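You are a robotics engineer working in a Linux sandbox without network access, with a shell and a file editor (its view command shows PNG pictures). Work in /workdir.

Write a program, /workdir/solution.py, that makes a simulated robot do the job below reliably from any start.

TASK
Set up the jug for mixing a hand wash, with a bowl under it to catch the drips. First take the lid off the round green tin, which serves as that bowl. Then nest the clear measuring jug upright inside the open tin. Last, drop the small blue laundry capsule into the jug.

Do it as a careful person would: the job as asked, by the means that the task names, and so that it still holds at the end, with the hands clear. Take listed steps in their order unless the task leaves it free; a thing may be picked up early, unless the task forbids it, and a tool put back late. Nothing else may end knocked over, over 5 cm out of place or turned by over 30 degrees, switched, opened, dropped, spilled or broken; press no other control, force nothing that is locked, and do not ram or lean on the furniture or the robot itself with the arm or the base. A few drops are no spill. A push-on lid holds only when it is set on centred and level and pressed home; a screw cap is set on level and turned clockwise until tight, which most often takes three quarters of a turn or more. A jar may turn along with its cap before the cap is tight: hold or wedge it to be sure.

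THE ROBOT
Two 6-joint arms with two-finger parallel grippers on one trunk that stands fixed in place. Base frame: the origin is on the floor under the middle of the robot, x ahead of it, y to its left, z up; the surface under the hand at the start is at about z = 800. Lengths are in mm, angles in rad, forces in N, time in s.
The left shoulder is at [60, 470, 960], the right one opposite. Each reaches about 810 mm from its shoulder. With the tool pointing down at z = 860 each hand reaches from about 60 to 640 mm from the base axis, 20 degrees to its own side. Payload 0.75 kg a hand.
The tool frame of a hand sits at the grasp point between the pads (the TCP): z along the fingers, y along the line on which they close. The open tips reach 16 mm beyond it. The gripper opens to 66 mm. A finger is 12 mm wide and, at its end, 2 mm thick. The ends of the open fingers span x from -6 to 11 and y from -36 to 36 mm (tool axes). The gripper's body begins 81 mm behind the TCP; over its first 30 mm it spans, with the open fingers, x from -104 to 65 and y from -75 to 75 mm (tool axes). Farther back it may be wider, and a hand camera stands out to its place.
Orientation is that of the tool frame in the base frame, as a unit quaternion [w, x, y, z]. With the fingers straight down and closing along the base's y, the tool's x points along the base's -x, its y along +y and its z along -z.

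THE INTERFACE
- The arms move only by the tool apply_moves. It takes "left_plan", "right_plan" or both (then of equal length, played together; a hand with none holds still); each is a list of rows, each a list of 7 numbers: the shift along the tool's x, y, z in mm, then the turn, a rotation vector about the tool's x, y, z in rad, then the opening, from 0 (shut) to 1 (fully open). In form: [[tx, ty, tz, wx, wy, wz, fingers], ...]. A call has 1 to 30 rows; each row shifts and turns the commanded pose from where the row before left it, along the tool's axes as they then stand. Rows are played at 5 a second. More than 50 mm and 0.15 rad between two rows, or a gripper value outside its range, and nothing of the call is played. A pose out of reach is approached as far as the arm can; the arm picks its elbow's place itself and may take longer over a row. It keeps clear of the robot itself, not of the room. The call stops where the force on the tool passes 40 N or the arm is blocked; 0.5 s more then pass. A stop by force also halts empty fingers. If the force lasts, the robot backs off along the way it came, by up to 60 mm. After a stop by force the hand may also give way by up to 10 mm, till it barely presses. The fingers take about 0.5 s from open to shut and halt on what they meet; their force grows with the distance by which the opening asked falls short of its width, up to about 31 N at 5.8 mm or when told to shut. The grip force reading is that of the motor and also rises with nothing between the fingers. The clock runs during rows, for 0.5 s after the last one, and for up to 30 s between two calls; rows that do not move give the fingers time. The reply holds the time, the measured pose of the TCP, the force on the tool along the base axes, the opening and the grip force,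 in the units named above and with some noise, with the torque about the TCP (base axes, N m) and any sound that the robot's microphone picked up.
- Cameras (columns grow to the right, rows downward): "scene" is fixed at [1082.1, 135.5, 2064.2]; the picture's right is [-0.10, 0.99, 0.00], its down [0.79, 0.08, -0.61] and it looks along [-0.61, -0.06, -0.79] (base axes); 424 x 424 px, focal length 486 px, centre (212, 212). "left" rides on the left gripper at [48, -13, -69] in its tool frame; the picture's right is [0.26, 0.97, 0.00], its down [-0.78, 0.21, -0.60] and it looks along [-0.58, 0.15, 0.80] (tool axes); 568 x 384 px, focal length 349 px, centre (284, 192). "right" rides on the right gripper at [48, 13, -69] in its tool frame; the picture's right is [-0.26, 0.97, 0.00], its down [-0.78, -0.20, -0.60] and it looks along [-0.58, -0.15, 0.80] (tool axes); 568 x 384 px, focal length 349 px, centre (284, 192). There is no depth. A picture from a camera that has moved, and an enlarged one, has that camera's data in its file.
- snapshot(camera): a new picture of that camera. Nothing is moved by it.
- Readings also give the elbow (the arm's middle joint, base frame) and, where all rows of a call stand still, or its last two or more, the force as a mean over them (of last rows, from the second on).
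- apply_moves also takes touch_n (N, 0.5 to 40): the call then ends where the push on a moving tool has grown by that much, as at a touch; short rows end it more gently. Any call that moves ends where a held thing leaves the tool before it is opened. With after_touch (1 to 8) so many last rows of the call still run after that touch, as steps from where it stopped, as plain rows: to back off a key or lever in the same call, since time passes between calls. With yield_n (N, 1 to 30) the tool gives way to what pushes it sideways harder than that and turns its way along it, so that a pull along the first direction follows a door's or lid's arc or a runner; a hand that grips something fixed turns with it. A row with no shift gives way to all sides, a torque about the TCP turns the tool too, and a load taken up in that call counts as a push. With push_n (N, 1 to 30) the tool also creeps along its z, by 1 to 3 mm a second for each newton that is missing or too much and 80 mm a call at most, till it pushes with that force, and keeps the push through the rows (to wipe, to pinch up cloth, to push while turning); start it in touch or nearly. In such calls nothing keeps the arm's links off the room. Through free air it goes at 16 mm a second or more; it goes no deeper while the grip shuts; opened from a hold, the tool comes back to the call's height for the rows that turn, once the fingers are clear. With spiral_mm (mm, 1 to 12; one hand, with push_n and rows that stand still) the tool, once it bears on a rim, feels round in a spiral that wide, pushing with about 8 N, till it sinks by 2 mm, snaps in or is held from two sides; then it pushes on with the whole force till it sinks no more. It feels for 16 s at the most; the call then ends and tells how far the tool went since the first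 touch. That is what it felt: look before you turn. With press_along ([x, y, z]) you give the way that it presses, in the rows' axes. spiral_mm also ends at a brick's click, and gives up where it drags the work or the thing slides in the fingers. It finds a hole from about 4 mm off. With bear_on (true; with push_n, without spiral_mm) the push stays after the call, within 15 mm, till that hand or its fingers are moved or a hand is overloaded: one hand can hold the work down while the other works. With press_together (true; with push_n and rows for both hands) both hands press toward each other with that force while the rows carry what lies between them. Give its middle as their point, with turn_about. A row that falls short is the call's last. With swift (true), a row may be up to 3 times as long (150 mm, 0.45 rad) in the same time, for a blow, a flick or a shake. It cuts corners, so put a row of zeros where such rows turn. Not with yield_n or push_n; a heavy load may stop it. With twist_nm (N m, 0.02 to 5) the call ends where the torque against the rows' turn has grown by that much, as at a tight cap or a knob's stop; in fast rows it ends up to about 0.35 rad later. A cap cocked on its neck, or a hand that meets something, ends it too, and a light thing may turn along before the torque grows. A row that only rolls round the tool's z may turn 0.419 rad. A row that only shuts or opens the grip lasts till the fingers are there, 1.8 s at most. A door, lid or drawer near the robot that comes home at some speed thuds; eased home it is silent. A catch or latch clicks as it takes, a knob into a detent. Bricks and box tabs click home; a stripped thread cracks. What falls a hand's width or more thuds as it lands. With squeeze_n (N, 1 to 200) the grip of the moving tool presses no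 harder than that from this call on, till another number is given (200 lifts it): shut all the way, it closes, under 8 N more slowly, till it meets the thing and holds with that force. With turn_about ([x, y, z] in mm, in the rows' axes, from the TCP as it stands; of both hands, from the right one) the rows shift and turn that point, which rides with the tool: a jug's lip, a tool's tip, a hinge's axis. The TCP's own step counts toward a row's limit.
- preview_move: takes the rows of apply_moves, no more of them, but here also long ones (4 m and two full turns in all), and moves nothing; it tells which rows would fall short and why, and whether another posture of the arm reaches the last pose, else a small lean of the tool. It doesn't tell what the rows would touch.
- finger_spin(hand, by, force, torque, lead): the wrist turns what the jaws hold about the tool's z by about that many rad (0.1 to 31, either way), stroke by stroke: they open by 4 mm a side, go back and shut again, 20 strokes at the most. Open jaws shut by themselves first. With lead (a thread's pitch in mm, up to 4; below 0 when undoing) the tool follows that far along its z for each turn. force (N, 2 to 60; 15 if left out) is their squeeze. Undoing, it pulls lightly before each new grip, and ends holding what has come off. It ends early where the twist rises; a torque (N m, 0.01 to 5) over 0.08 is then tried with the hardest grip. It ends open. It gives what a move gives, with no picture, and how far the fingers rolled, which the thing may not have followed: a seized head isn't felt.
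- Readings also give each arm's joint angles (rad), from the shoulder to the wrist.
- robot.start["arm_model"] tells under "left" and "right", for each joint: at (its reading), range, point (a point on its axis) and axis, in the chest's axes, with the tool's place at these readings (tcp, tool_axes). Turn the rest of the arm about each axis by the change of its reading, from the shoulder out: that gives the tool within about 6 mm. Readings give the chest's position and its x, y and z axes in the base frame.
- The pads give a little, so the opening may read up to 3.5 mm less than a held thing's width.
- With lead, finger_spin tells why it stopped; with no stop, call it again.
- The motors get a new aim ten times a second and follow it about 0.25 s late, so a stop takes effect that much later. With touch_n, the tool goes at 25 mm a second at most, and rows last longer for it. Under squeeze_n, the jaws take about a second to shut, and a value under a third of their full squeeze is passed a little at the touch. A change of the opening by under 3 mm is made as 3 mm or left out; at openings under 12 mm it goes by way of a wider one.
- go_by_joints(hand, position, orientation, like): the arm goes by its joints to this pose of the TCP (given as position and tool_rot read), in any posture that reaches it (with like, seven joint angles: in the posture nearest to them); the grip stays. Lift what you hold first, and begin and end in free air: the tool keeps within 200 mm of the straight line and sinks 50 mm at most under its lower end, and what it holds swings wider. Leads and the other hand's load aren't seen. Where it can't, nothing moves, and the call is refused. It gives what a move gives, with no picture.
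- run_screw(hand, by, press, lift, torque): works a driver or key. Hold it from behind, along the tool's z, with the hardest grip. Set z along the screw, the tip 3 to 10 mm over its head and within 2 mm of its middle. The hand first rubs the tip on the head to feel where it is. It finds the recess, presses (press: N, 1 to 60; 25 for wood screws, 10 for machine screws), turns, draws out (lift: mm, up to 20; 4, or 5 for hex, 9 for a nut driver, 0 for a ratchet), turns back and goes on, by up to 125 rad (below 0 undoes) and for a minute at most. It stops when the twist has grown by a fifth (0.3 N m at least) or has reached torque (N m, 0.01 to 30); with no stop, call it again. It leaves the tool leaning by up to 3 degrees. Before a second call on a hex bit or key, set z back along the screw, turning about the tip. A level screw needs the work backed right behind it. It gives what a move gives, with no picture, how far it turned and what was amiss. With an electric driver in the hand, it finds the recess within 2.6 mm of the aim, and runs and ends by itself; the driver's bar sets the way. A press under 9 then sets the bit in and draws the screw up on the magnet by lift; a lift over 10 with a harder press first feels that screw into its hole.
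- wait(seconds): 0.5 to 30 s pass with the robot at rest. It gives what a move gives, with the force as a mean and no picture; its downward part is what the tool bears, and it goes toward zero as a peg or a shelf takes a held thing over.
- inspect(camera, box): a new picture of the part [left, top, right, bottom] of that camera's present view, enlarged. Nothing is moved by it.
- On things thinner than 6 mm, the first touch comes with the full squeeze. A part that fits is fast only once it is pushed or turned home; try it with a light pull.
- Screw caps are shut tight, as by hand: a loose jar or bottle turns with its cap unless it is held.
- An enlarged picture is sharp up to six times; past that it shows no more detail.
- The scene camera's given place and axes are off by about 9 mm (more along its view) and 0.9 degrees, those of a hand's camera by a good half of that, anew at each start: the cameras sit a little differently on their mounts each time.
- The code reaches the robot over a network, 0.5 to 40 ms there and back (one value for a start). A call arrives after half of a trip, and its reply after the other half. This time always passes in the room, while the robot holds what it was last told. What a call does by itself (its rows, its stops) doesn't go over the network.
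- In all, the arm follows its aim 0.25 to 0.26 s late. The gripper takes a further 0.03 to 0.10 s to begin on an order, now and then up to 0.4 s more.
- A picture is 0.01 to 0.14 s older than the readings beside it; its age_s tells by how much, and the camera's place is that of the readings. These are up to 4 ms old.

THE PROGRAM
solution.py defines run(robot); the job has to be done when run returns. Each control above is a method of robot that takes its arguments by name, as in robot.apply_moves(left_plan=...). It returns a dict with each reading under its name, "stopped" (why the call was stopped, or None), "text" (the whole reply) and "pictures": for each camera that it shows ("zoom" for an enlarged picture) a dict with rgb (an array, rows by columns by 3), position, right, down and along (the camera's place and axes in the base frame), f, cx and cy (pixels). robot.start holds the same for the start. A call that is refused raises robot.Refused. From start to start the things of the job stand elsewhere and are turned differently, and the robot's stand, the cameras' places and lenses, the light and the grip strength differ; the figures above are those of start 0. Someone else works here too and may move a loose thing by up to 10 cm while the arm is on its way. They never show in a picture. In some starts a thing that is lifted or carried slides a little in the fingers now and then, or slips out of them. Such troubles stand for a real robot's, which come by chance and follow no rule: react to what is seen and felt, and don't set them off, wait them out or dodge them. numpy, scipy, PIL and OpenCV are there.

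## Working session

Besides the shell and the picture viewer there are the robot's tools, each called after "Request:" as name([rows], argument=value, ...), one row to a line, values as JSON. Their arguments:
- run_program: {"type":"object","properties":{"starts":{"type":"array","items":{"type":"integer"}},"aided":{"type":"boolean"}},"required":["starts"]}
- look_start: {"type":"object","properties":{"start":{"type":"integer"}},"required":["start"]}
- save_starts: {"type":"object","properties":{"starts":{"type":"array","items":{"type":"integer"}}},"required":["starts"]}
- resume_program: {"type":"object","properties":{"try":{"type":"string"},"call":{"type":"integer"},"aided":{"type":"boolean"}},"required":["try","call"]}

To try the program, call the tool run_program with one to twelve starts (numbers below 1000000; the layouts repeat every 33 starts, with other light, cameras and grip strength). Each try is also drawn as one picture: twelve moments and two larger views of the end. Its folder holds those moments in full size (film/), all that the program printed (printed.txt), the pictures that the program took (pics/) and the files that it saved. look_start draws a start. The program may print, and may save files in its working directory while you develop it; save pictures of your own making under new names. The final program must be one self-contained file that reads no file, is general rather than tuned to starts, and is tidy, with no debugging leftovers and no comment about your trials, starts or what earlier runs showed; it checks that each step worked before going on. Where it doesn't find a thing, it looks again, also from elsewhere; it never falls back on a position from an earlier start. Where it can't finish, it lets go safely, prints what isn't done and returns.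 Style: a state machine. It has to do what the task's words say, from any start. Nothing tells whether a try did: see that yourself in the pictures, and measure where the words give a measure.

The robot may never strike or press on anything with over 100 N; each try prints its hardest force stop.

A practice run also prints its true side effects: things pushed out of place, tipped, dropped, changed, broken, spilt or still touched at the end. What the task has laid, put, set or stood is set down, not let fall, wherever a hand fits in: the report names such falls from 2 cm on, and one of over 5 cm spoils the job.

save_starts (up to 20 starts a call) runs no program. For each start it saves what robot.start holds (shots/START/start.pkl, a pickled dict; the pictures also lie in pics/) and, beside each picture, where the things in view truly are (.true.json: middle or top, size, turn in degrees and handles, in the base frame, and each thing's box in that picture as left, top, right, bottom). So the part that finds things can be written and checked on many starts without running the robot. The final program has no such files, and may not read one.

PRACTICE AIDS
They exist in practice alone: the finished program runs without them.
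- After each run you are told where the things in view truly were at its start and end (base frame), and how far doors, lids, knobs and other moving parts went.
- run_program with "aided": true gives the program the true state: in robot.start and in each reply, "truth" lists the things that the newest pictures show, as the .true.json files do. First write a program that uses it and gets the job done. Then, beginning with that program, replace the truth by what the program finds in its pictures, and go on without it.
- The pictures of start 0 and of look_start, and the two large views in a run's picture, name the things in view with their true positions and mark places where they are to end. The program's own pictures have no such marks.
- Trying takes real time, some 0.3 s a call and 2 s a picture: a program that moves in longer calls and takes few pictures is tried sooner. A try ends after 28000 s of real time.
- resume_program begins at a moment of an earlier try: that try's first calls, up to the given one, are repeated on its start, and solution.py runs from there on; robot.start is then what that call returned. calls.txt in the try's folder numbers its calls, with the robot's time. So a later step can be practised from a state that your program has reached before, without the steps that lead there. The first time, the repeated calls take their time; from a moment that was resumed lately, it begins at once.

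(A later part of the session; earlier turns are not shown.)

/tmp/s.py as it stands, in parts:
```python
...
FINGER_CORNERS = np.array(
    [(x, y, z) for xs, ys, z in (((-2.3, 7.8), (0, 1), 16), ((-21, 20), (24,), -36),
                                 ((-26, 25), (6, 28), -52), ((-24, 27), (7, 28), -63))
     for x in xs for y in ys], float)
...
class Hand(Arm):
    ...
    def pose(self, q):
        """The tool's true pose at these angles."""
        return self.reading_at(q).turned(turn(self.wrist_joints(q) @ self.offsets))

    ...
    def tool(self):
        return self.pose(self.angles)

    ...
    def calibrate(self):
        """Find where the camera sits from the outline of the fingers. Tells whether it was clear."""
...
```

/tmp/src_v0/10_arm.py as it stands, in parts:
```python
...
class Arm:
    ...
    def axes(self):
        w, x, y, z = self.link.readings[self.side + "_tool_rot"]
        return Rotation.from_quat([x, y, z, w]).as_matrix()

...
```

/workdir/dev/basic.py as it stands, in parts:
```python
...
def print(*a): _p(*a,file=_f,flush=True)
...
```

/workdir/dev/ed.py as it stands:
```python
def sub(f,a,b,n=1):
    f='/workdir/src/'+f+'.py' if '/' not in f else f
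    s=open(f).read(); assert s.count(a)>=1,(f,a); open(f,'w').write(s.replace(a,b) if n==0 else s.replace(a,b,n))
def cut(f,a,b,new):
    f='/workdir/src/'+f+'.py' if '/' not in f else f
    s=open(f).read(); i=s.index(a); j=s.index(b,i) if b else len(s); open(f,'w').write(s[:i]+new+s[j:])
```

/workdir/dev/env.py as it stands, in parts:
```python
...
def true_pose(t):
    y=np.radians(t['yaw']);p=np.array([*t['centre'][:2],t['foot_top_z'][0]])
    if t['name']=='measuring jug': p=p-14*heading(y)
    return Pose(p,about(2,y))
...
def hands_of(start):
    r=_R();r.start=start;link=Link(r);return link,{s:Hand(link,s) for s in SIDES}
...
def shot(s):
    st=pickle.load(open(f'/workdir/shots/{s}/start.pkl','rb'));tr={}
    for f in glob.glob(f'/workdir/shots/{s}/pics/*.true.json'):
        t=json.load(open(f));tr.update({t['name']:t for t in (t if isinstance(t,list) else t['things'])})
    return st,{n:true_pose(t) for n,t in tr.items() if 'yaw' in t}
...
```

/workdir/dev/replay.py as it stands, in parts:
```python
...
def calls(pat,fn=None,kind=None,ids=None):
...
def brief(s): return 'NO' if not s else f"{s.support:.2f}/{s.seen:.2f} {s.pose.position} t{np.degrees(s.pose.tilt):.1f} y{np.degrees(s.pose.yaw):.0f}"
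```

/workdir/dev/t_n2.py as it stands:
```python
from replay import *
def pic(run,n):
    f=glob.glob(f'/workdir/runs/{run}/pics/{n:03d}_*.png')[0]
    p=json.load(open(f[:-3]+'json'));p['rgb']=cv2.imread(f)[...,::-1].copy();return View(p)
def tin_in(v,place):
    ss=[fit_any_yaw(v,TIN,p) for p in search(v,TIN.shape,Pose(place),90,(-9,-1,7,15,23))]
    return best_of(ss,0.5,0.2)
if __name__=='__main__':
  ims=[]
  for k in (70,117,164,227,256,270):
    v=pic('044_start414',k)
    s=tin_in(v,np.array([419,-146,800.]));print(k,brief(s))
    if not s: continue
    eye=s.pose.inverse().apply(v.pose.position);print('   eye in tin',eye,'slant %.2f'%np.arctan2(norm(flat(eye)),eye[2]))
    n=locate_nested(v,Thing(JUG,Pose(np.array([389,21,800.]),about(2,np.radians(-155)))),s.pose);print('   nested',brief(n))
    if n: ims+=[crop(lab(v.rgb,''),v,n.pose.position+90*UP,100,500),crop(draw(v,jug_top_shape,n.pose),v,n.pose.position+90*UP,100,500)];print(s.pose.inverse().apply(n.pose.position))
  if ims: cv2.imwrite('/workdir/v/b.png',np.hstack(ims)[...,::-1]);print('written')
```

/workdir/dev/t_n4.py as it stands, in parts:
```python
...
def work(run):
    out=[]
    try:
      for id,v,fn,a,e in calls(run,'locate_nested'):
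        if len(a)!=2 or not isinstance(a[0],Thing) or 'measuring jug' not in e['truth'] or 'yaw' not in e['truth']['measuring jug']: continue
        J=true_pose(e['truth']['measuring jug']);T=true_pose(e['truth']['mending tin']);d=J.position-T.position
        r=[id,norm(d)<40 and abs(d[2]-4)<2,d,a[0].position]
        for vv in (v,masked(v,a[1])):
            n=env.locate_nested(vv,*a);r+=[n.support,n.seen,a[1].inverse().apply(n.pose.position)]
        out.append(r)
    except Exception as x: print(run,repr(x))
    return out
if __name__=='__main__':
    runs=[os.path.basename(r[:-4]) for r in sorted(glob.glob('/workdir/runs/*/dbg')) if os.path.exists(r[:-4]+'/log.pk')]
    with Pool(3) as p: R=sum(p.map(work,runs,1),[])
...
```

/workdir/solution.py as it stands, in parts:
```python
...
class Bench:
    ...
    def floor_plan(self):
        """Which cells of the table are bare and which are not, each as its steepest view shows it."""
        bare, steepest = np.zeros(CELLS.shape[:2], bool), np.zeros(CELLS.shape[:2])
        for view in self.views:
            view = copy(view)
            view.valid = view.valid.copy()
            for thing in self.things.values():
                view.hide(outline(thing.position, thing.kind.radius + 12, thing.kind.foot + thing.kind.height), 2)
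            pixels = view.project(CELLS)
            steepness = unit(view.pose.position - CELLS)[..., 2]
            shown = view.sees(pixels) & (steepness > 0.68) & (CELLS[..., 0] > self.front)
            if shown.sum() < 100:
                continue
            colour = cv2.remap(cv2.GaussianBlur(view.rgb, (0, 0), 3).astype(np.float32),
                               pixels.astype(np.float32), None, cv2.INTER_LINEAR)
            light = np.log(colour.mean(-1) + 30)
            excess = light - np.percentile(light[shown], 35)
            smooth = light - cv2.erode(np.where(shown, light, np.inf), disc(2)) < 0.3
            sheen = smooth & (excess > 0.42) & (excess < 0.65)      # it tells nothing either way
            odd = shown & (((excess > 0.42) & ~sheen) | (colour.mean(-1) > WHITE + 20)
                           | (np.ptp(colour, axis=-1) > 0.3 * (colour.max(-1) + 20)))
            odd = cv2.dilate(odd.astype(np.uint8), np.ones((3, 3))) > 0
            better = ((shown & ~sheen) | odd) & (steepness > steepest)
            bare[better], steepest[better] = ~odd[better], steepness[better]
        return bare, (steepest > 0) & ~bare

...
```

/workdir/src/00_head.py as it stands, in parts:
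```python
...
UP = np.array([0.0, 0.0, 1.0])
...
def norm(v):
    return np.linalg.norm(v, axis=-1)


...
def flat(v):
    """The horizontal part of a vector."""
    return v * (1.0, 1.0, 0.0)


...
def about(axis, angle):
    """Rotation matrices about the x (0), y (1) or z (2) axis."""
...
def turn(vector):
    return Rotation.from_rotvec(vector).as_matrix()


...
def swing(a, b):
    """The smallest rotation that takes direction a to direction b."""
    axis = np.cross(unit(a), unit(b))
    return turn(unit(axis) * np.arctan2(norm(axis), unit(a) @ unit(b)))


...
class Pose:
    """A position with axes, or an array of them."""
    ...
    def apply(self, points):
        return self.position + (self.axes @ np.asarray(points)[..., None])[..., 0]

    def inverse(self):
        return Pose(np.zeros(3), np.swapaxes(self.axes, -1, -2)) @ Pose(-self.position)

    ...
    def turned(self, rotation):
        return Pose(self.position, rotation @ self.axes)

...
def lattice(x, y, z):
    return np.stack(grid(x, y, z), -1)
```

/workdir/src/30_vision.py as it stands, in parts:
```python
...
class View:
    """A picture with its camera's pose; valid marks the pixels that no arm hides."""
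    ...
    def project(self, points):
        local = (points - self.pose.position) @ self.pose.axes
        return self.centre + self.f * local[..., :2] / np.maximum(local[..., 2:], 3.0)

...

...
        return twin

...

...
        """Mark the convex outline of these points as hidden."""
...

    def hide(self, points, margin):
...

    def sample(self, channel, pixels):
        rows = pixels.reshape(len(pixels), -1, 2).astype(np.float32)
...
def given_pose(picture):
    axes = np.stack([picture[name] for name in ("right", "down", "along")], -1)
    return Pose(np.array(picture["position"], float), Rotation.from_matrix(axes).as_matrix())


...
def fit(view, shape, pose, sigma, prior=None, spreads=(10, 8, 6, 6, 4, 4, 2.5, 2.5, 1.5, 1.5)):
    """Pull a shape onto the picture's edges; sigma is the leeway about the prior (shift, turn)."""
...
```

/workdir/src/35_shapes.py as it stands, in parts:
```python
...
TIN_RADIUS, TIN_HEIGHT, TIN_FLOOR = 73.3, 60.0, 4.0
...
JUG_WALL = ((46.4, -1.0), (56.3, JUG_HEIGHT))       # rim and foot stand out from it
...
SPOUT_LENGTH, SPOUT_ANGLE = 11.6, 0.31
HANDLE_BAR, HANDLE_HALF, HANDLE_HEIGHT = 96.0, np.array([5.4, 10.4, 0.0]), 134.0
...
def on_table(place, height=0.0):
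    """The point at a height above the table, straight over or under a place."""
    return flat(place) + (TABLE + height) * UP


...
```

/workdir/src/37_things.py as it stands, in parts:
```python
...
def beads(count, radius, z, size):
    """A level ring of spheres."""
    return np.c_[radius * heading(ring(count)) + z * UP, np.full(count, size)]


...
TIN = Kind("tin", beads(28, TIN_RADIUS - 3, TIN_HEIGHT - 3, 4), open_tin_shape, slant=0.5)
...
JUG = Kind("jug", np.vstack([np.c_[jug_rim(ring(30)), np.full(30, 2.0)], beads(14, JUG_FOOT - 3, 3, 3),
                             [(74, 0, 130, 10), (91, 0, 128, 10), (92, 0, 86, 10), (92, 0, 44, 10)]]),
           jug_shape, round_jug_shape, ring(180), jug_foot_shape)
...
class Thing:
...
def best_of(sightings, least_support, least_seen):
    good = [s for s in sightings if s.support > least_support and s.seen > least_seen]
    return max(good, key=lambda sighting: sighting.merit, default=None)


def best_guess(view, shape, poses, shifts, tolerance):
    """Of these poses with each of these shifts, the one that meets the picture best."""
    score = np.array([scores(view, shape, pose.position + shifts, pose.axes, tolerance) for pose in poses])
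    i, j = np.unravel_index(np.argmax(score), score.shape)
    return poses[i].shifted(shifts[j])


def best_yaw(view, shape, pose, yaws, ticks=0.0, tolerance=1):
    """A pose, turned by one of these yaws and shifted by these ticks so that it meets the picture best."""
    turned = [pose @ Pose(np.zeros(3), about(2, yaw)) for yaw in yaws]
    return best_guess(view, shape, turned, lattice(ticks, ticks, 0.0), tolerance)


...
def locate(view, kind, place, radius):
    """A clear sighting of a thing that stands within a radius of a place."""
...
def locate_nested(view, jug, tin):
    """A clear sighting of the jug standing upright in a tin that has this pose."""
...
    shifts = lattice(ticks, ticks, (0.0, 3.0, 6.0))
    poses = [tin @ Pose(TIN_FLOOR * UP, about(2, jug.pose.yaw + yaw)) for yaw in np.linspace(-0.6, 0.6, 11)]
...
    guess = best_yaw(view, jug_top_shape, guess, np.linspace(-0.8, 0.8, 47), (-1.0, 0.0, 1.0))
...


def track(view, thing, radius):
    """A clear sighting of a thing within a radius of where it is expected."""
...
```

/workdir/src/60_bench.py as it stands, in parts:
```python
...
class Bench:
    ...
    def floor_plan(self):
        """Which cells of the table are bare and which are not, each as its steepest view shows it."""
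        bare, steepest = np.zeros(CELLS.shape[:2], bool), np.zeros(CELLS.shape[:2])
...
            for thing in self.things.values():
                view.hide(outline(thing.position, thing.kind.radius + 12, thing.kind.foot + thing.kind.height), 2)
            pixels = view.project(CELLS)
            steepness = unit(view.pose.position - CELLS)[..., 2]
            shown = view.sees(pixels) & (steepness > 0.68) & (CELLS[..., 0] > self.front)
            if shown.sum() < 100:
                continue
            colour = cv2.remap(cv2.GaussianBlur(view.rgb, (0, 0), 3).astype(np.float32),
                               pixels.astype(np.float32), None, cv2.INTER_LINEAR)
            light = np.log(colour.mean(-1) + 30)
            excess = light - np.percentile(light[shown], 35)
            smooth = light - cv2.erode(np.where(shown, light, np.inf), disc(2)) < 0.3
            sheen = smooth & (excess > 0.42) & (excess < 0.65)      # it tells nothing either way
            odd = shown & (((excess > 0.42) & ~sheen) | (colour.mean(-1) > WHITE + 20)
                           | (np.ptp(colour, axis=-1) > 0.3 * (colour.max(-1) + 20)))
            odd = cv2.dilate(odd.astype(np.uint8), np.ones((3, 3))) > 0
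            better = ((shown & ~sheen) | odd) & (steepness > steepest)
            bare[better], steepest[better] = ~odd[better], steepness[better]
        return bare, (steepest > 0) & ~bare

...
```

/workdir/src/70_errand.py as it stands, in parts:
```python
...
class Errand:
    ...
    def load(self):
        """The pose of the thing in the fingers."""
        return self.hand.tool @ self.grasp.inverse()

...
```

```bash
cd /workdir && cat > /tmp/x.py <<'EOF'
from ed import *
sub('37_things', '''    """A clear sighting of the jug standing upright in a tin that has this pose."""
    ticks = np.arange(-22.0, 23.0, 2.0)
    shifts = lattice(ticks, ticks, (0.0, 3.0, 6.0))
    poses = [tin @ Pose(TIN_FLOOR * UP, about(2, jug.pose.yaw + yaw)) for yaw in np.linspace(-0.6, 0.6, 11)]
    guess = best_guess(view, jug_top_shape, poses, shifts[norm(shifts) < 23], 1)
    guess = best_yaw(view, jug_top_shape, guess, np.linspace(-0.8, 0.8, 47), (-1.0, 0.0, 1.0))
    return best_of([fit(view, jug_top_shape, guess, [10.0, 10.0, 2.0, 0.02, 0.02, 0.3])], 0.56, 0.3)
''', '''    """A clear sighting of the jug standing upright in a tin that has this pose."""
    view = view.duplicate()
    view.hide_outline(tin.apply(beads(40, TIN_RADIUS, TIN_HEIGHT, 0)[:, :3]), 2)    # it is much like the jug's rim
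    ticks = np.arange(-JUG_PLAY, JUG_PLAY + 1, 2.0)
    shifts = lattice(ticks, ticks, (0.0, 3.0, 6.0))
    poses = [tin @ Pose(TIN_FLOOR * UP, about(2, jug.pose.yaw + yaw)) for yaw in np.linspace(-0.6, 0.6, 11)]
    guess = best_guess(view, jug_top_shape, poses, shifts[norm(shifts) < JUG_PLAY + 1], 1)
    guess = best_yaw(view, jug_top_shape, guess, np.linspace(-0.8, 0.8, 47), (-1.0, 0.0, 1.0))
    sighting = fit(view, jug_top_shape, guess, [10.0, 10.0, 2.0, 0.02, 0.02, 0.3])
    foot = tin.inverse().apply(sighting.pose.position)
    stands = norm(flat(foot)) < JUG_PLAY + 4 and -5 < foot[2] - TIN_FLOOR < 11
    return best_of([sighting], 0.56, 0.25) if stands else None
''')
sub('35_shapes', '''SPOUT_LENGTH, SPOUT_ANGLE''', '''JUG_PLAY = 22.0                                     # it can stand this far off the tin's middle
SPOUT_LENGTH, SPOUT_ANGLE''')
sub('30_vision', '''    def hide(self, points, margin):
        """Mark the convex outline of these points as hidden."""
        hull = cv2.convexHull(np.clip(self.project(points), -2e4, 2e4).astype(np.int32))
        cv2.fillConvexPoly(self.valid, hull, 0)
        cv2.polylines(self.valid, [hull], True, 0, 2 * margin + 1)
''', '''    def duplicate(self):
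        twin = copy(self)
        twin.valid = self.valid.copy()
        return twin

    def hull(self, points):
        return cv2.convexHull(np.clip(self.project(points), -2e4, 2e4).round().astype(np.int32))

    def hide_outline(self, points, margin):
        """Mark the convex outline of these points as hidden."""
        cv2.polylines(self.valid, [self.hull(points)], True, 0, 2 * margin + 1)

    def hide(self, points, margin):
        """Mark that outline and all within it as hidden."""
        cv2.fillConvexPoly(self.valid, self.hull(points), 0)
        self.hide_outline(points, margin)
''')
sub('60_bench', '''        for view in self.views:
            view = copy(view)
            view.valid = view.valid.copy()
''', '''        for view in map(View.duplicate, self.views):
''')
EOF
cd dev && python3 - < /tmp/x.py && cd .. && grep -n "JUG_PLAY\|duplicate" src/*.py
```

```text
src/30_vision.py:58:    def duplicate(self):
src/35_shapes.py:13:JUG_PLAY = 22.0                                     # it can stand this far off the tin's middle
src/37_things.py:162:    view = view.duplicate()
src/37_things.py:164:    ticks = np.arange(-JUG_PLAY, JUG_PLAY + 1, 2.0)
src/37_things.py:167:    guess = best_guess(view, jug_top_shape, poses, shifts[norm(shifts) < JUG_PLAY + 1], 1)
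src/37_things.py:171:    stands = norm(flat(foot)) < JUG_PLAY + 4 and -5 < foot[2] - TIN_FLOOR < 11
src/60_bench.py:158:        for view in map(View.duplicate, self.views):
```

Request:
save_starts(starts=[414])

```text
shots/414: start.pkl, pics/000_scene.true.json, pics/000_right.true.json, pics/000_left.true.json
```

```bash
cd /workdir/dev && cat > t_n5.py <<'EOF'
from t_n2 import *
sys.path.insert(0,'/workdir/bak');import v8
def raw(run,n):
    f=glob.glob(f'/workdir/runs/{run}/pics/{n:03d}_*.png')[0]
    p=json.load(open(f[:-3]+'json'));p['rgb']=cv2.imread(f)[...,::-1].copy();return p
st,_=shot(414);link,H=hands_of(st);h=H['right']
link.picture=lambda c:raw('044_start414',12);print(h.calibrate(),h.mount.position-h.given_mount.position)
for k in (70,117,164,227,256,270):
    p=raw('044_start414',k);tool=given_pose(p)@h.given_mount.inverse();v=View(p,tool@h.mount)
    for sign in (1,-1): v.hide(tool.apply((FINGER_CORNERS+(0,33,0))*(1,sign,1)),4)
    s=tin_in(v,np.array([419,-146,800.]))
    c=tool.turned(swing(s.pose.axes[:,2],UP))@tool.inverse();v.pose=c@v.pose;P=c@s.pose
    o=track(v,Thing(TIN,Pose(on_table(P.position),P.axes)),50)
    print(k,brief(s),'levelled',P.position,'track',brief(o))
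    for y in (-165,-160,-155,-150,-145):
        j=Thing(JUG,Pose(np.array([389,21,800.]),about(2,np.radians(y))))
        print('    old',brief(v8.locate_nested(v,j,o.pose)),'| new',brief(locate_nested(v,j,o.pose)))
EOF
python3 t_n5.py
```

```text
True [  5.6   0.4 -19.1]
70 0.80/1.00 [ 409.6 -150.3  796.8] t2.7 y-0 levelled [ 420.4 -149.7  798.9] track 0.80/1.00 [ 420.4 -149.7  798.8] t0.1 y-0
    old NO | new NO
    old NO | new NO
    old NO | new NO
    old NO | new NO
    old NO | new NO
117 0.79/1.00 [ 411.6 -153.9  796.9] t2.6 y-0 levelled [ 421.4 -151.6  799.3] track 0.79/1.00 [ 421.5 -151.5  799.2] t0.1 y-0
    old NO | new NO
    old NO | new NO
    old NO | new NO
    old NO | new NO
    old NO | new NO
164 0.78/0.93 [ 422.7 -160.8  795.5] t1.5 y0 levelled [ 427.7 -157.2  797.2] track 0.78/0.93 [ 427.7 -157.2  797.3] t0.1 y0
    old NO | new NO
    old NO | new NO
    old NO | new NO
    old NO | new NO
    old NO | new NO
227 0.79/1.00 [ 408.6 -146.4  796.5] t3.0 y-0 levelled [ 420.5 -147.2  798.4] track 0.79/1.00 [ 420.4 -147.2  798.5] t0.1 y-0
    old NO | new NO
    old NO | new NO
    old NO | new NO
    old NO | new NO
    old NO | new NO
256 0.79/1.00 [ 411.4 -154.1  797.1] t2.7 y-0 levelled [ 421.8 -151.4  799.6] track 0.79/1.00 [ 421.8 -151.4  799.6] t0.0 y-0
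    old NO | new NO
    old NO | new NO
    old NO | new NO
    old NO | new NO
    old NO | new NO
270 0.80/1.00 [ 411.5 -153.6  797.1] t2.6 y0 levelled [ 421.7 -151.9  799.3] track 0.80/1.00 [ 421.6 -152.   799.4] t0.1 y0
    old NO | new NO
    old NO | new NO
    old NO | new NO
    old NO | new NO
    old NO | new NO
```

```bash
cd /workdir/dev && cat ../runs/04[12]*/out.txt | grep calib | head -8; cat > t_n5.py <<'EOF'
from t_n2 import *
sys.path.insert(0,'/workdir/bak');import v8
def raw(run,n):
    f=glob.glob(f'/workdir/runs/{run}/pics/{n:03d}_*.png')[0]
    p=json.load(open(f[:-3]+'json'));p['rgb']=cv2.imread(f)[...,::-1].copy();return p
st,_=shot(414);link,H=hands_of(st);h=H['right']
link.picture=lambda c:raw('044_start414',12);print(h.calibrate(),h.mount.position-h.given_mount.position)
rng=np.random.default_rng(0)
import env
for k in (227,117):
    p=raw('044_start414',k);tool=given_pose(p)@h.given_mount.inverse();v=View(p,tool@h.mount)
    for sign in (1,-1): v.hide(tool.apply((FINGER_CORNERS+(0,33,0))*(1,sign,1)),4)
    s=tin_in(v,np.array([419,-146,800.]))
    c=tool.turned(swing(s.pose.axes[:,2],UP))@tool.inverse();v.pose=c@v.pose;P=c@s.pose
    o=track(v,Thing(TIN,Pose(on_table(P.position),P.axes)),50)
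    n=m=0
    for i in range(40):
        j=Thing(JUG,Pose(np.array([389,21,800.]),about(2,np.radians(-155+rng.normal()*5))))
        t=o.pose@Pose(rng.normal(size=3)*0.2,turn(rng.normal(size=3)*0.004))
        a,b=v8.locate_nested(v,j,t),locate_nested(v,j,t);n+=bool(a);m+=bool(b)
        if a: print('  old',brief(a),t.inverse().apply(a.pose.position))
    print(k,'old',n,'new',m)
EOF
python3 t_n5.py
```

```text
5 calib left True [ 3.8 -2.6 -4.1]
10 calib right True [ -0.   -1.1 -12.2]
5 calib left True [ 2.4  1.4 -8.4]
10 calib right True [0.1 3.8 2.9]
5 calib left True [-3.9  3.   1.7]
10 calib right True [-5.8 -2.5  3.6]
5 calib left True [ 0.6 -2.5 -4.4]
10 calib right True [-5.6 -2.7 -1.9]
True [  5.6   0.4 -19.1]
  old 0.59/0.90 [ 399.3 -171.2  770.9] t4.6 y-116 [-21.3 -23.8 -27.4]
  old 0.57/0.88 [ 397.1 -171.1  771.8] t5.1 y-135 [-23.3 -23.7 -26.6]
227 old 2 new 0
117 old 0 new 0
```

```bash
cd /workdir/dev; cat > t_n6.py <<'EOF'
from replay import *
import env
from multiprocessing import Pool
b0=env.best_of
def work(run):
    out=[]
    try:
      for id,v,fn,a,e in calls(run,'locate_nested'):
        if len(a)!=2 or not isinstance(a[0],Thing) or 'measuring jug' not in e['truth'] or 'yaw' not in e['truth']['measuring jug']: continue
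        J=true_pose(e['truth']['measuring jug']);T=true_pose(e['truth']['mending tin']);d=J.position-T.position
        true=norm(d)<40 and abs(d[2]-4)<2
        env.best_of=b0
        n=env.locate_nested(v,*a);j=None
        if norm(flat(d))>150:
            env.best_of=lambda ss,a,b:b0(ss,0,b)
            j=env.locate(v,JUG,a[1].position,50)
        out.append((id,true,n and n.support,j and (j.support,j.seen)))
    except Exception as x: print(run,repr(x))
    return out
if __name__=='__main__':
    runs=[os.path.basename(r[:-4]) for r in sorted(glob.glob('/workdir/runs/*/dbg')) if os.path.exists(r[:-4]+'/log.pk')]
    with Pool(2) as p: R=sum(p.map(work,runs,1),[])
    pickle.dump(R,open('/tmp/n6.pk','wb'));print(len(R))
    print('missed',[r for r in R if r[1] and not r[2]]);print('false',[r for r in R if not r[1] and r[2]])
    print('plain jug on empty tin',sorted([(round(r[3][0],2),round(r[3][1],2),r[0]) for r in R if r[3]])[-8:])
EOF
time python3 t_n6.py
```

```text
573
missed []
false []
plain jug on empty tin [(0.36, 0.78, '024_start217:29'), (0.37, 0.46, '023_start166:67'), (0.37, 0.64, '015_start1:32'), (0.37, 0.88, '020_start165:19'), (0.4, 0.4, '033_start360:35'), (0.4, 0.6, '036_start346:46'), (0.43, 0.45, '023_start166:177'), (0.45, 0.33, '022_start173:105')]
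real	5m8.087s
user	10m8.328s
sys	0m1.648s
```

```bash
cd /workdir && cat src/*.py > solution.py && cp solution.py bak/v9.py && python3 -c "import solution; print('ok')" && (python3 -m pyflakes solution.py 2>/dev/null; awk 'length>120' solution.py | wc -l)
```

```text
ok
0
```

Request:
run_program(starts=[418,419,420,421,422,423,424,425,426,427,428])

```text
start 418: the program ran to its end; ended at 236 s after 132 calls; force stops 0; side effects: none; picture: runs/046_start418/film.png
truly, at the start (base frame, mm): mending tin middle [370.0, -47.0, 830.0], turned -90.0 degrees; measuring jug middle [331.0, 348.0, 872.0], turned 117.0 degrees; laundry capsule middle [523.0, 217.0, 809.0], turned -131.0 degrees; thread spool middle [470.0, 353.0, 821.0], turned -90.0 degrees; chevron reflector middle [554.0, -380.0, 800.0], its own corners [[527.0, -342.0, 800.0], [527.0, -418.0, 800.0], [590.0, -380.0, 800.0], [590.0, -380.0, 800.0]], 100% lying open
truly, at the end (base frame, mm): mending tin middle [369.0, -48.0, 830.0], turned -90.0 degrees; measuring jug middle [367.0, -30.0, 876.0], turned 99.0 degrees; laundry capsule middle [372.0, -63.0, 817.0], turned 98.0 degrees; thread spool middle [470.0, 353.0, 821.0], turned -90.0 degrees; lint roller middle [310.0, -750.0, 826.0], turned -78.0 degrees; ruler middle [410.0, -750.0, 801.0], turned -94.0 degrees; lid middle [423.0, -232.0, 817.0], turned -94.0 degrees
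truly, parts that move: dial turns from 0 (shut) to 355 (open) degrees: 0 at the start, 0 to 0 on the way, 0 at the end

start 419: the program ran to its end; ended at 225 s after 131 calls; force stops 0; side effects: none; picture: runs/046_start419/film.png
truly, at the start (base frame, mm): mending tin middle [370.0, -39.0, 830.0], turned -90.0 degrees; measuring jug middle [320.0, 259.0, 872.0], turned -144.0 degrees; laundry capsule middle [469.0, 183.0, 809.0], turned 74.0 degrees; thread spool middle [470.0, 361.0, 821.0], turned -90.0 degrees
truly, at the end (base frame, mm): mending tin middle [369.0, -40.0, 830.0], turned -90.0 degrees; measuring jug middle [358.0, -54.0, 876.0], turned -129.0 degrees; laundry capsule middle [364.0, -24.0, 817.0], turned -140.0 degrees; thread spool middle [470.0, 361.0, 821.0], turned -90.0 degrees; lint roller middle [310.0, -750.0, 826.0], turned -78.0 degrees; ruler middle [410.0, -750.0, 801.0], turned -94.0 degrees

start 420: the program ran to its end; ended at 202 s after 125 calls; force stops 0; side effects: none; picture: runs/046_start420/film.png
truly, at the start (base frame, mm): mending tin middle [420.0, -248.0, 830.0], turned -90.0 degrees; measuring jug middle [376.0, 47.0, 872.0], turned 128.0 degrees; laundry capsule middle [569.0, -213.0, 809.0], turned -73.0 degrees; lid middle [420.0, -248.0, 863.0], turned -90.0 degrees
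truly, at the end (base frame, mm): mending tin middle [421.0, -248.0, 830.0], turned -90.0 degrees; measuring jug middle [415.0, -234.0, 876.0], turned 118.0 degrees; laundry capsule middle [406.0, -221.0, 826.0], turned -142.0 degrees; lid middle [456.0, -437.0, 817.0], turned -83.0 degrees

start 421: the program ran to its end; ended at 301 s after 171 calls; force stops 0; side effects: none; picture: runs/046_start421/film.png
truly, at the start (base frame, mm): mending tin middle [470.0, -97.0, 830.0], turned -90.0 degrees; measuring jug middle [442.0, 139.0, 872.0], turned 100.0 degrees; laundry capsule middle [571.0, 135.0, 809.0], turned 178.0 degrees; lid middle [470.0, -97.0, 863.0], turned -90.0 degrees; thread spool middle [570.0, 303.0, 821.0], turned -90.0 degrees
truly, at the end (base frame, mm): mending tin middle [469.0, -97.0, 830.0], turned -91.0 degrees; measuring jug middle [466.0, -79.0, 876.0], turned 98.0 degrees; laundry capsule middle [477.0, -103.0, 817.0], turned 178.0 degrees

start 422: the program ran to its end; ended at 208 s after 124 calls; force stops 0; side effects: none; picture: runs/046_start422/film.png
truly, at the start (base frame, mm): mending tin middle [420.0, -43.0, 830.0], turned -90.0 degrees; measuring jug middle [354.0, 191.0, 872.0], turned 84.0 degrees; laundry capsule middle [592.0, -40.0, 809.0], turned 174.0 degrees; lid middle [420.0, -43.0, 863.0], turned -90.0 degrees
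truly, at the end (base frame, mm): mending tin middle [420.0, -43.0, 830.0], turned -91.0 degrees; measuring jug middle [419.0, -28.0, 876.0], turned 93.0 degrees; laundry capsule middle [418.0, -60.0, 817.0], turned -177.0 degrees; lint roller middle [360.0, -500.0, 826.0], turned -78.0 degrees; ruler middle [460.0, -500.0, 801.0], turned -94.0 degrees; linen spray bottle trigger middle [620.0, -629.0, 980.0], turned to -0.0 degrees (shut 0.0, open 20.0); pencil middle [520.0, -480.0, 804.0], turned -81.0 degrees; linen spray bottle middle [610.0, -600.0, 912.0], turned 110.0 degrees; thread spool middle [520.0, 357.0, 821.0], turned -90.0 degrees; lid middle [392.0, -229.0, 817.0], turned -90.0 degrees
truly, parts that move: dial turns from 0 (shut) to 355 (open) degrees: 0 at the start, 0 to 0 on the way, 0 at the end; linen spray bottle trigger turns from 0 (shut) to 20 (open) degrees: -0 at the start, -0 to -0 on the way, -0 at the end

start 423: the program ran to its end; ended at 240 s after 137 calls; force stops 0; side effects: none; picture: runs/046_start423/film.png
truly, at the start (base frame, mm): mending tin middle [401.0, -130.0, 830.0], turned -90.0 degrees; measuring jug middle [371.0, 130.0, 872.0], turned 59.0 degrees; laundry capsule middle [517.0, 102.0, 809.0], turned 71.0 degrees; lid middle [401.0, -130.0, 863.0], turned -90.0 degrees; thread spool middle [501.0, 270.0, 821.0], turned -90.0 degrees
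truly, at the end (base frame, mm): mending tin middle [401.0, -130.0, 830.0], turned -90.0 degrees; measuring jug middle [413.0, -118.0, 876.0], turned 43.0 degrees; laundry capsule middle [412.0, -111.0, 817.0], turned -69.0 degrees; lid middle [393.0, -327.0, 817.0], turned -94.0 degrees; lint roller middle [310.0, -750.0, 826.0], turned -78.0 degrees
truly, parts that move: dial turns from 0 (shut) to 355 (open) degrees: 0 at the start, 0 to 0 on the way, 0 at the end

start 424: the program ran to its end; ended at 267 s after 145 calls; force stops 0; side effects: none; picture: runs/046_start424/film.png
truly, at the start (base frame, mm): mending tin middle [370.0, -84.0, 830.0], turned -90.0 degrees; measuring jug middle [364.0, 247.0, 872.0], turned 78.0 degrees; laundry capsule middle [495.0, 103.0, 809.0], turned 77.0 degrees; thread spool middle [470.0, 316.0, 821.0], turned -90.0 degrees; lid middle [370.0, -84.0, 863.0], turned -90.0 degrees; chevron reflector middle [554.0, -430.0, 800.0], its own corners [[527.0, -392.0, 800.0], [527.0, -468.0, 800.0], [590.0, -430.0, 800.0], [590.0, -430.0, 800.0]], 100% lying open
truly, at the end (base frame, mm): mending tin middle [370.0, -85.0, 830.0], turned -90.0 degrees; measuring jug middle [366.0, -69.0, 876.0], turned 108.0 degrees; laundry capsule middle [391.0, -84.0, 817.0], turned 105.0 degrees; thread spool middle [470.0, 316.0, 821.0], turned -90.0 degrees; lid middle [444.0, -264.0, 817.0], turned -96.0 degrees; pressing cloth middle [463.0, 699.0, 801.0], its own corners [[296.0, 816.0, 801.0], [299.0, 592.0, 801.0], [619.0, 591.0, 801.0], [616.0, 815.0, 801.0]], 100% lying open
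NEST_JUG: the jug is no longer where it was

start 425: the program ran to its end; ended at 239 s after 147 calls; force stops 0; side effects: none; picture: runs/046_start425/film.png
truly, at the start (base frame, mm): mending tin middle [370.0, -210.0, 830.0], turned -90.0 degrees; measuring jug middle [309.0, 68.0, 872.0], turned -177.0 degrees; laundry capsule middle [516.0, -226.0, 809.0], turned 14.0 degrees; lid middle [370.0, -210.0, 863.0], turned -90.0 degrees; chevron reflector middle [554.0, -330.0, 800.0], its own corners [[527.0, -292.0, 800.0], [527.0, -368.0, 800.0], [590.0, -330.0, 800.0], [590.0, -330.0, 800.0]], 100% lying open
truly, at the end (base frame, mm): mending tin middle [370.0, -210.0, 830.0], turned -90.0 degrees; measuring jug middle [354.0, -210.0, 876.0], turned -178.0 degrees; laundry capsule middle [369.0, -189.0, 817.0], turned 90.0 degrees; lid middle [364.0, -413.0, 817.0], turned -84.0 degrees; lint roller middle [310.0, -700.0, 826.0], turned -78.0 degrees; ruler middle [410.0, -700.0, 801.0], turned -94.0 degrees; pencil middle [470.0, -680.0, 804.0], turned -81.0 degrees; dial middle [570.0, -640.0, 848.0], turned to 0.0 degrees (shut 0.0, open 355.0)
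truly, parts that move: dial turns from 0 (shut) to 355 (open) degrees: 0 at the start, 0 to 0 on the way, 0 at the end
NEST_JUG: the jug is no longer where it was

start 426: the program ran to its end; ended at 227 s after 133 calls; force stops 0; side effects: none; picture: runs/046_start426/film.png
truly, at the start (base frame, mm): mending tin middle [440.0, -80.0, 830.0], turned -90.0 degrees; measuring jug middle [461.0, 163.0, 872.0], turned 175.0 degrees; laundry capsule middle [508.0, 52.0, 809.0], turned 175.0 degrees; lid middle [440.0, -80.0, 863.0], turned -90.0 degrees; thread spool middle [540.0, 320.0, 821.0], turned -90.0 degrees
truly, at the end (base frame, mm): mending tin middle [438.0, -81.0, 830.0], turned -90.0 degrees; measuring jug middle [420.0, -75.0, 876.0], turned 155.0 degrees; laundry capsule middle [412.0, -78.0, 829.0], turned -28.0 degrees; lint roller middle [310.0, -700.0, 826.0], turned -78.0 degrees; ruler middle [410.0, -700.0, 801.0], turned -94.0 degrees; pencil middle [470.0, -680.0, 804.0], turned -81.0 degrees; lid middle [450.0, -289.0, 817.0], turned -91.0 degrees; dial middle [570.0, -640.0, 848.0], turned to 0.0 degrees (shut 0.0, open 355.0)
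truly, parts that move: dial turns from 0 (shut) to 355 (open) degrees: 0 at the start, 0 to 0 on the way, 0 at the end

start 427: the program ran to its end; ended at 244 s after 148 calls; force stops 0; side effects: none; picture: runs/046_start427/film.png
truly, at the start (base frame, mm): mending tin middle [370.0, -105.0, 830.0], turned -90.0 degrees; measuring jug middle [450.0, 94.0, 872.0], turned -16.0 degrees; laundry capsule middle [501.0, -87.0, 809.0], turned 60.0 degrees; lid middle [370.0, -105.0, 863.0], turned -90.0 degrees
truly, at the end (base frame, mm): mending tin middle [370.0, -105.0, 830.0], turned -90.0 degrees; measuring jug middle [377.0, -121.0, 876.0], turned -66.0 degrees; laundry capsule middle [384.0, -101.0, 817.0], turned 127.0 degrees; lid middle [416.0, -291.0, 817.0], turned -96.0 degrees; chevron reflector middle [554.0, -480.0, 800.0], its own corners [[527.0, -442.0, 800.0], [527.0, -518.0, 800.0], [590.0, -480.0, 800.0], [590.0, -480.0, 800.0]], 100% lying open

start 428: the program ran to its end; ended at 248 s after 139 calls; force stops 0; side effects: none; picture: runs/046_start428/film.png
truly, at the start (base frame, mm): mending tin middle [320.0, -303.0, 830.0], turned -90.0 degrees; measuring jug middle [283.0, -59.0, 872.0], turned -96.0 degrees; laundry capsule middle [485.0, -107.0, 809.0], turned 30.0 degrees; lid middle [320.0, -303.0, 863.0], turned -90.0 degrees; chevron reflector middle [504.0, -430.0, 800.0], its own corners [[477.0, -392.0, 800.0], [477.0, -468.0, 800.0], [540.0, -430.0, 800.0], [540.0, -430.0, 800.0]], 100% lying open; reflector strip middle [520.0, 460.0, 800.0], its own corners [[513.0, 531.0, 800.0], [503.0, 391.0, 800.0], [528.0, 389.0, 800.0], [538.0, 529.0, 800.0]], 100%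 lying open; pressing cloth middle [413.0, 699.0, 801.0], its own corners [[246.0, 816.0, 801.0], [250.0, 592.0, 801.0], [570.0, 591.0, 801.0], [566.0, 815.0, 801.0]], 100% lying open
truly, at the end (base frame, mm): mending tin middle [319.0, -304.0, 830.0], turned -90.0 degrees; measuring jug middle [319.0, -320.0, 876.0], turned -102.0 degrees; laundry capsule middle [312.0, -314.0, 817.0], turned -178.0 degrees; lid middle [352.0, -500.0, 817.0], turned -93.0 degrees; pressing cloth middle [413.0, 699.0, 801.0], its own corners [[246.0, 816.0, 801.0], [250.0, 592.0, 801.0], [570.0, 591.0, 801.0], [566.0, 815.0, 801.0]], 100% lying open; chevron reflector middle [504.0, -430.0, 800.0], its own corners [[477.0, -392.0, 800.0], [477.0, -468.0, 800.0], [540.0, -430.0, 800.0], [540.0, -430.0, 800.0]], 100% lying open; reflector strip middle [520.0, 460.0, 800.0], its own corners [[513.0, 531.0, 800.0], [503.0, 391.0, 800.0], [528.0, 389.0, 800.0], [538.0, 529.0, 800.0]], 100% lying open
truly, parts that move: dial turns from 0 (shut) to 355 (open) degrees: 0 at the start, 0 to 0 on the way, 0 at the end
NEST_JUG: the jug is no longer where it was
```

```bash
cd /workdir; grep -c . runs/046_*/printed.txt
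```

```text
runs/046_start418/printed.txt:0
runs/046_start419/printed.txt:0
runs/046_start420/printed.txt:0
runs/046_start421/printed.txt:0
runs/046_start422/printed.txt:0
runs/046_start423/printed.txt:0
runs/046_start424/printed.txt:1
runs/046_start425/printed.txt:1
runs/046_start426/printed.txt:0
runs/046_start427/printed.txt:0
runs/046_start428/printed.txt:1
```

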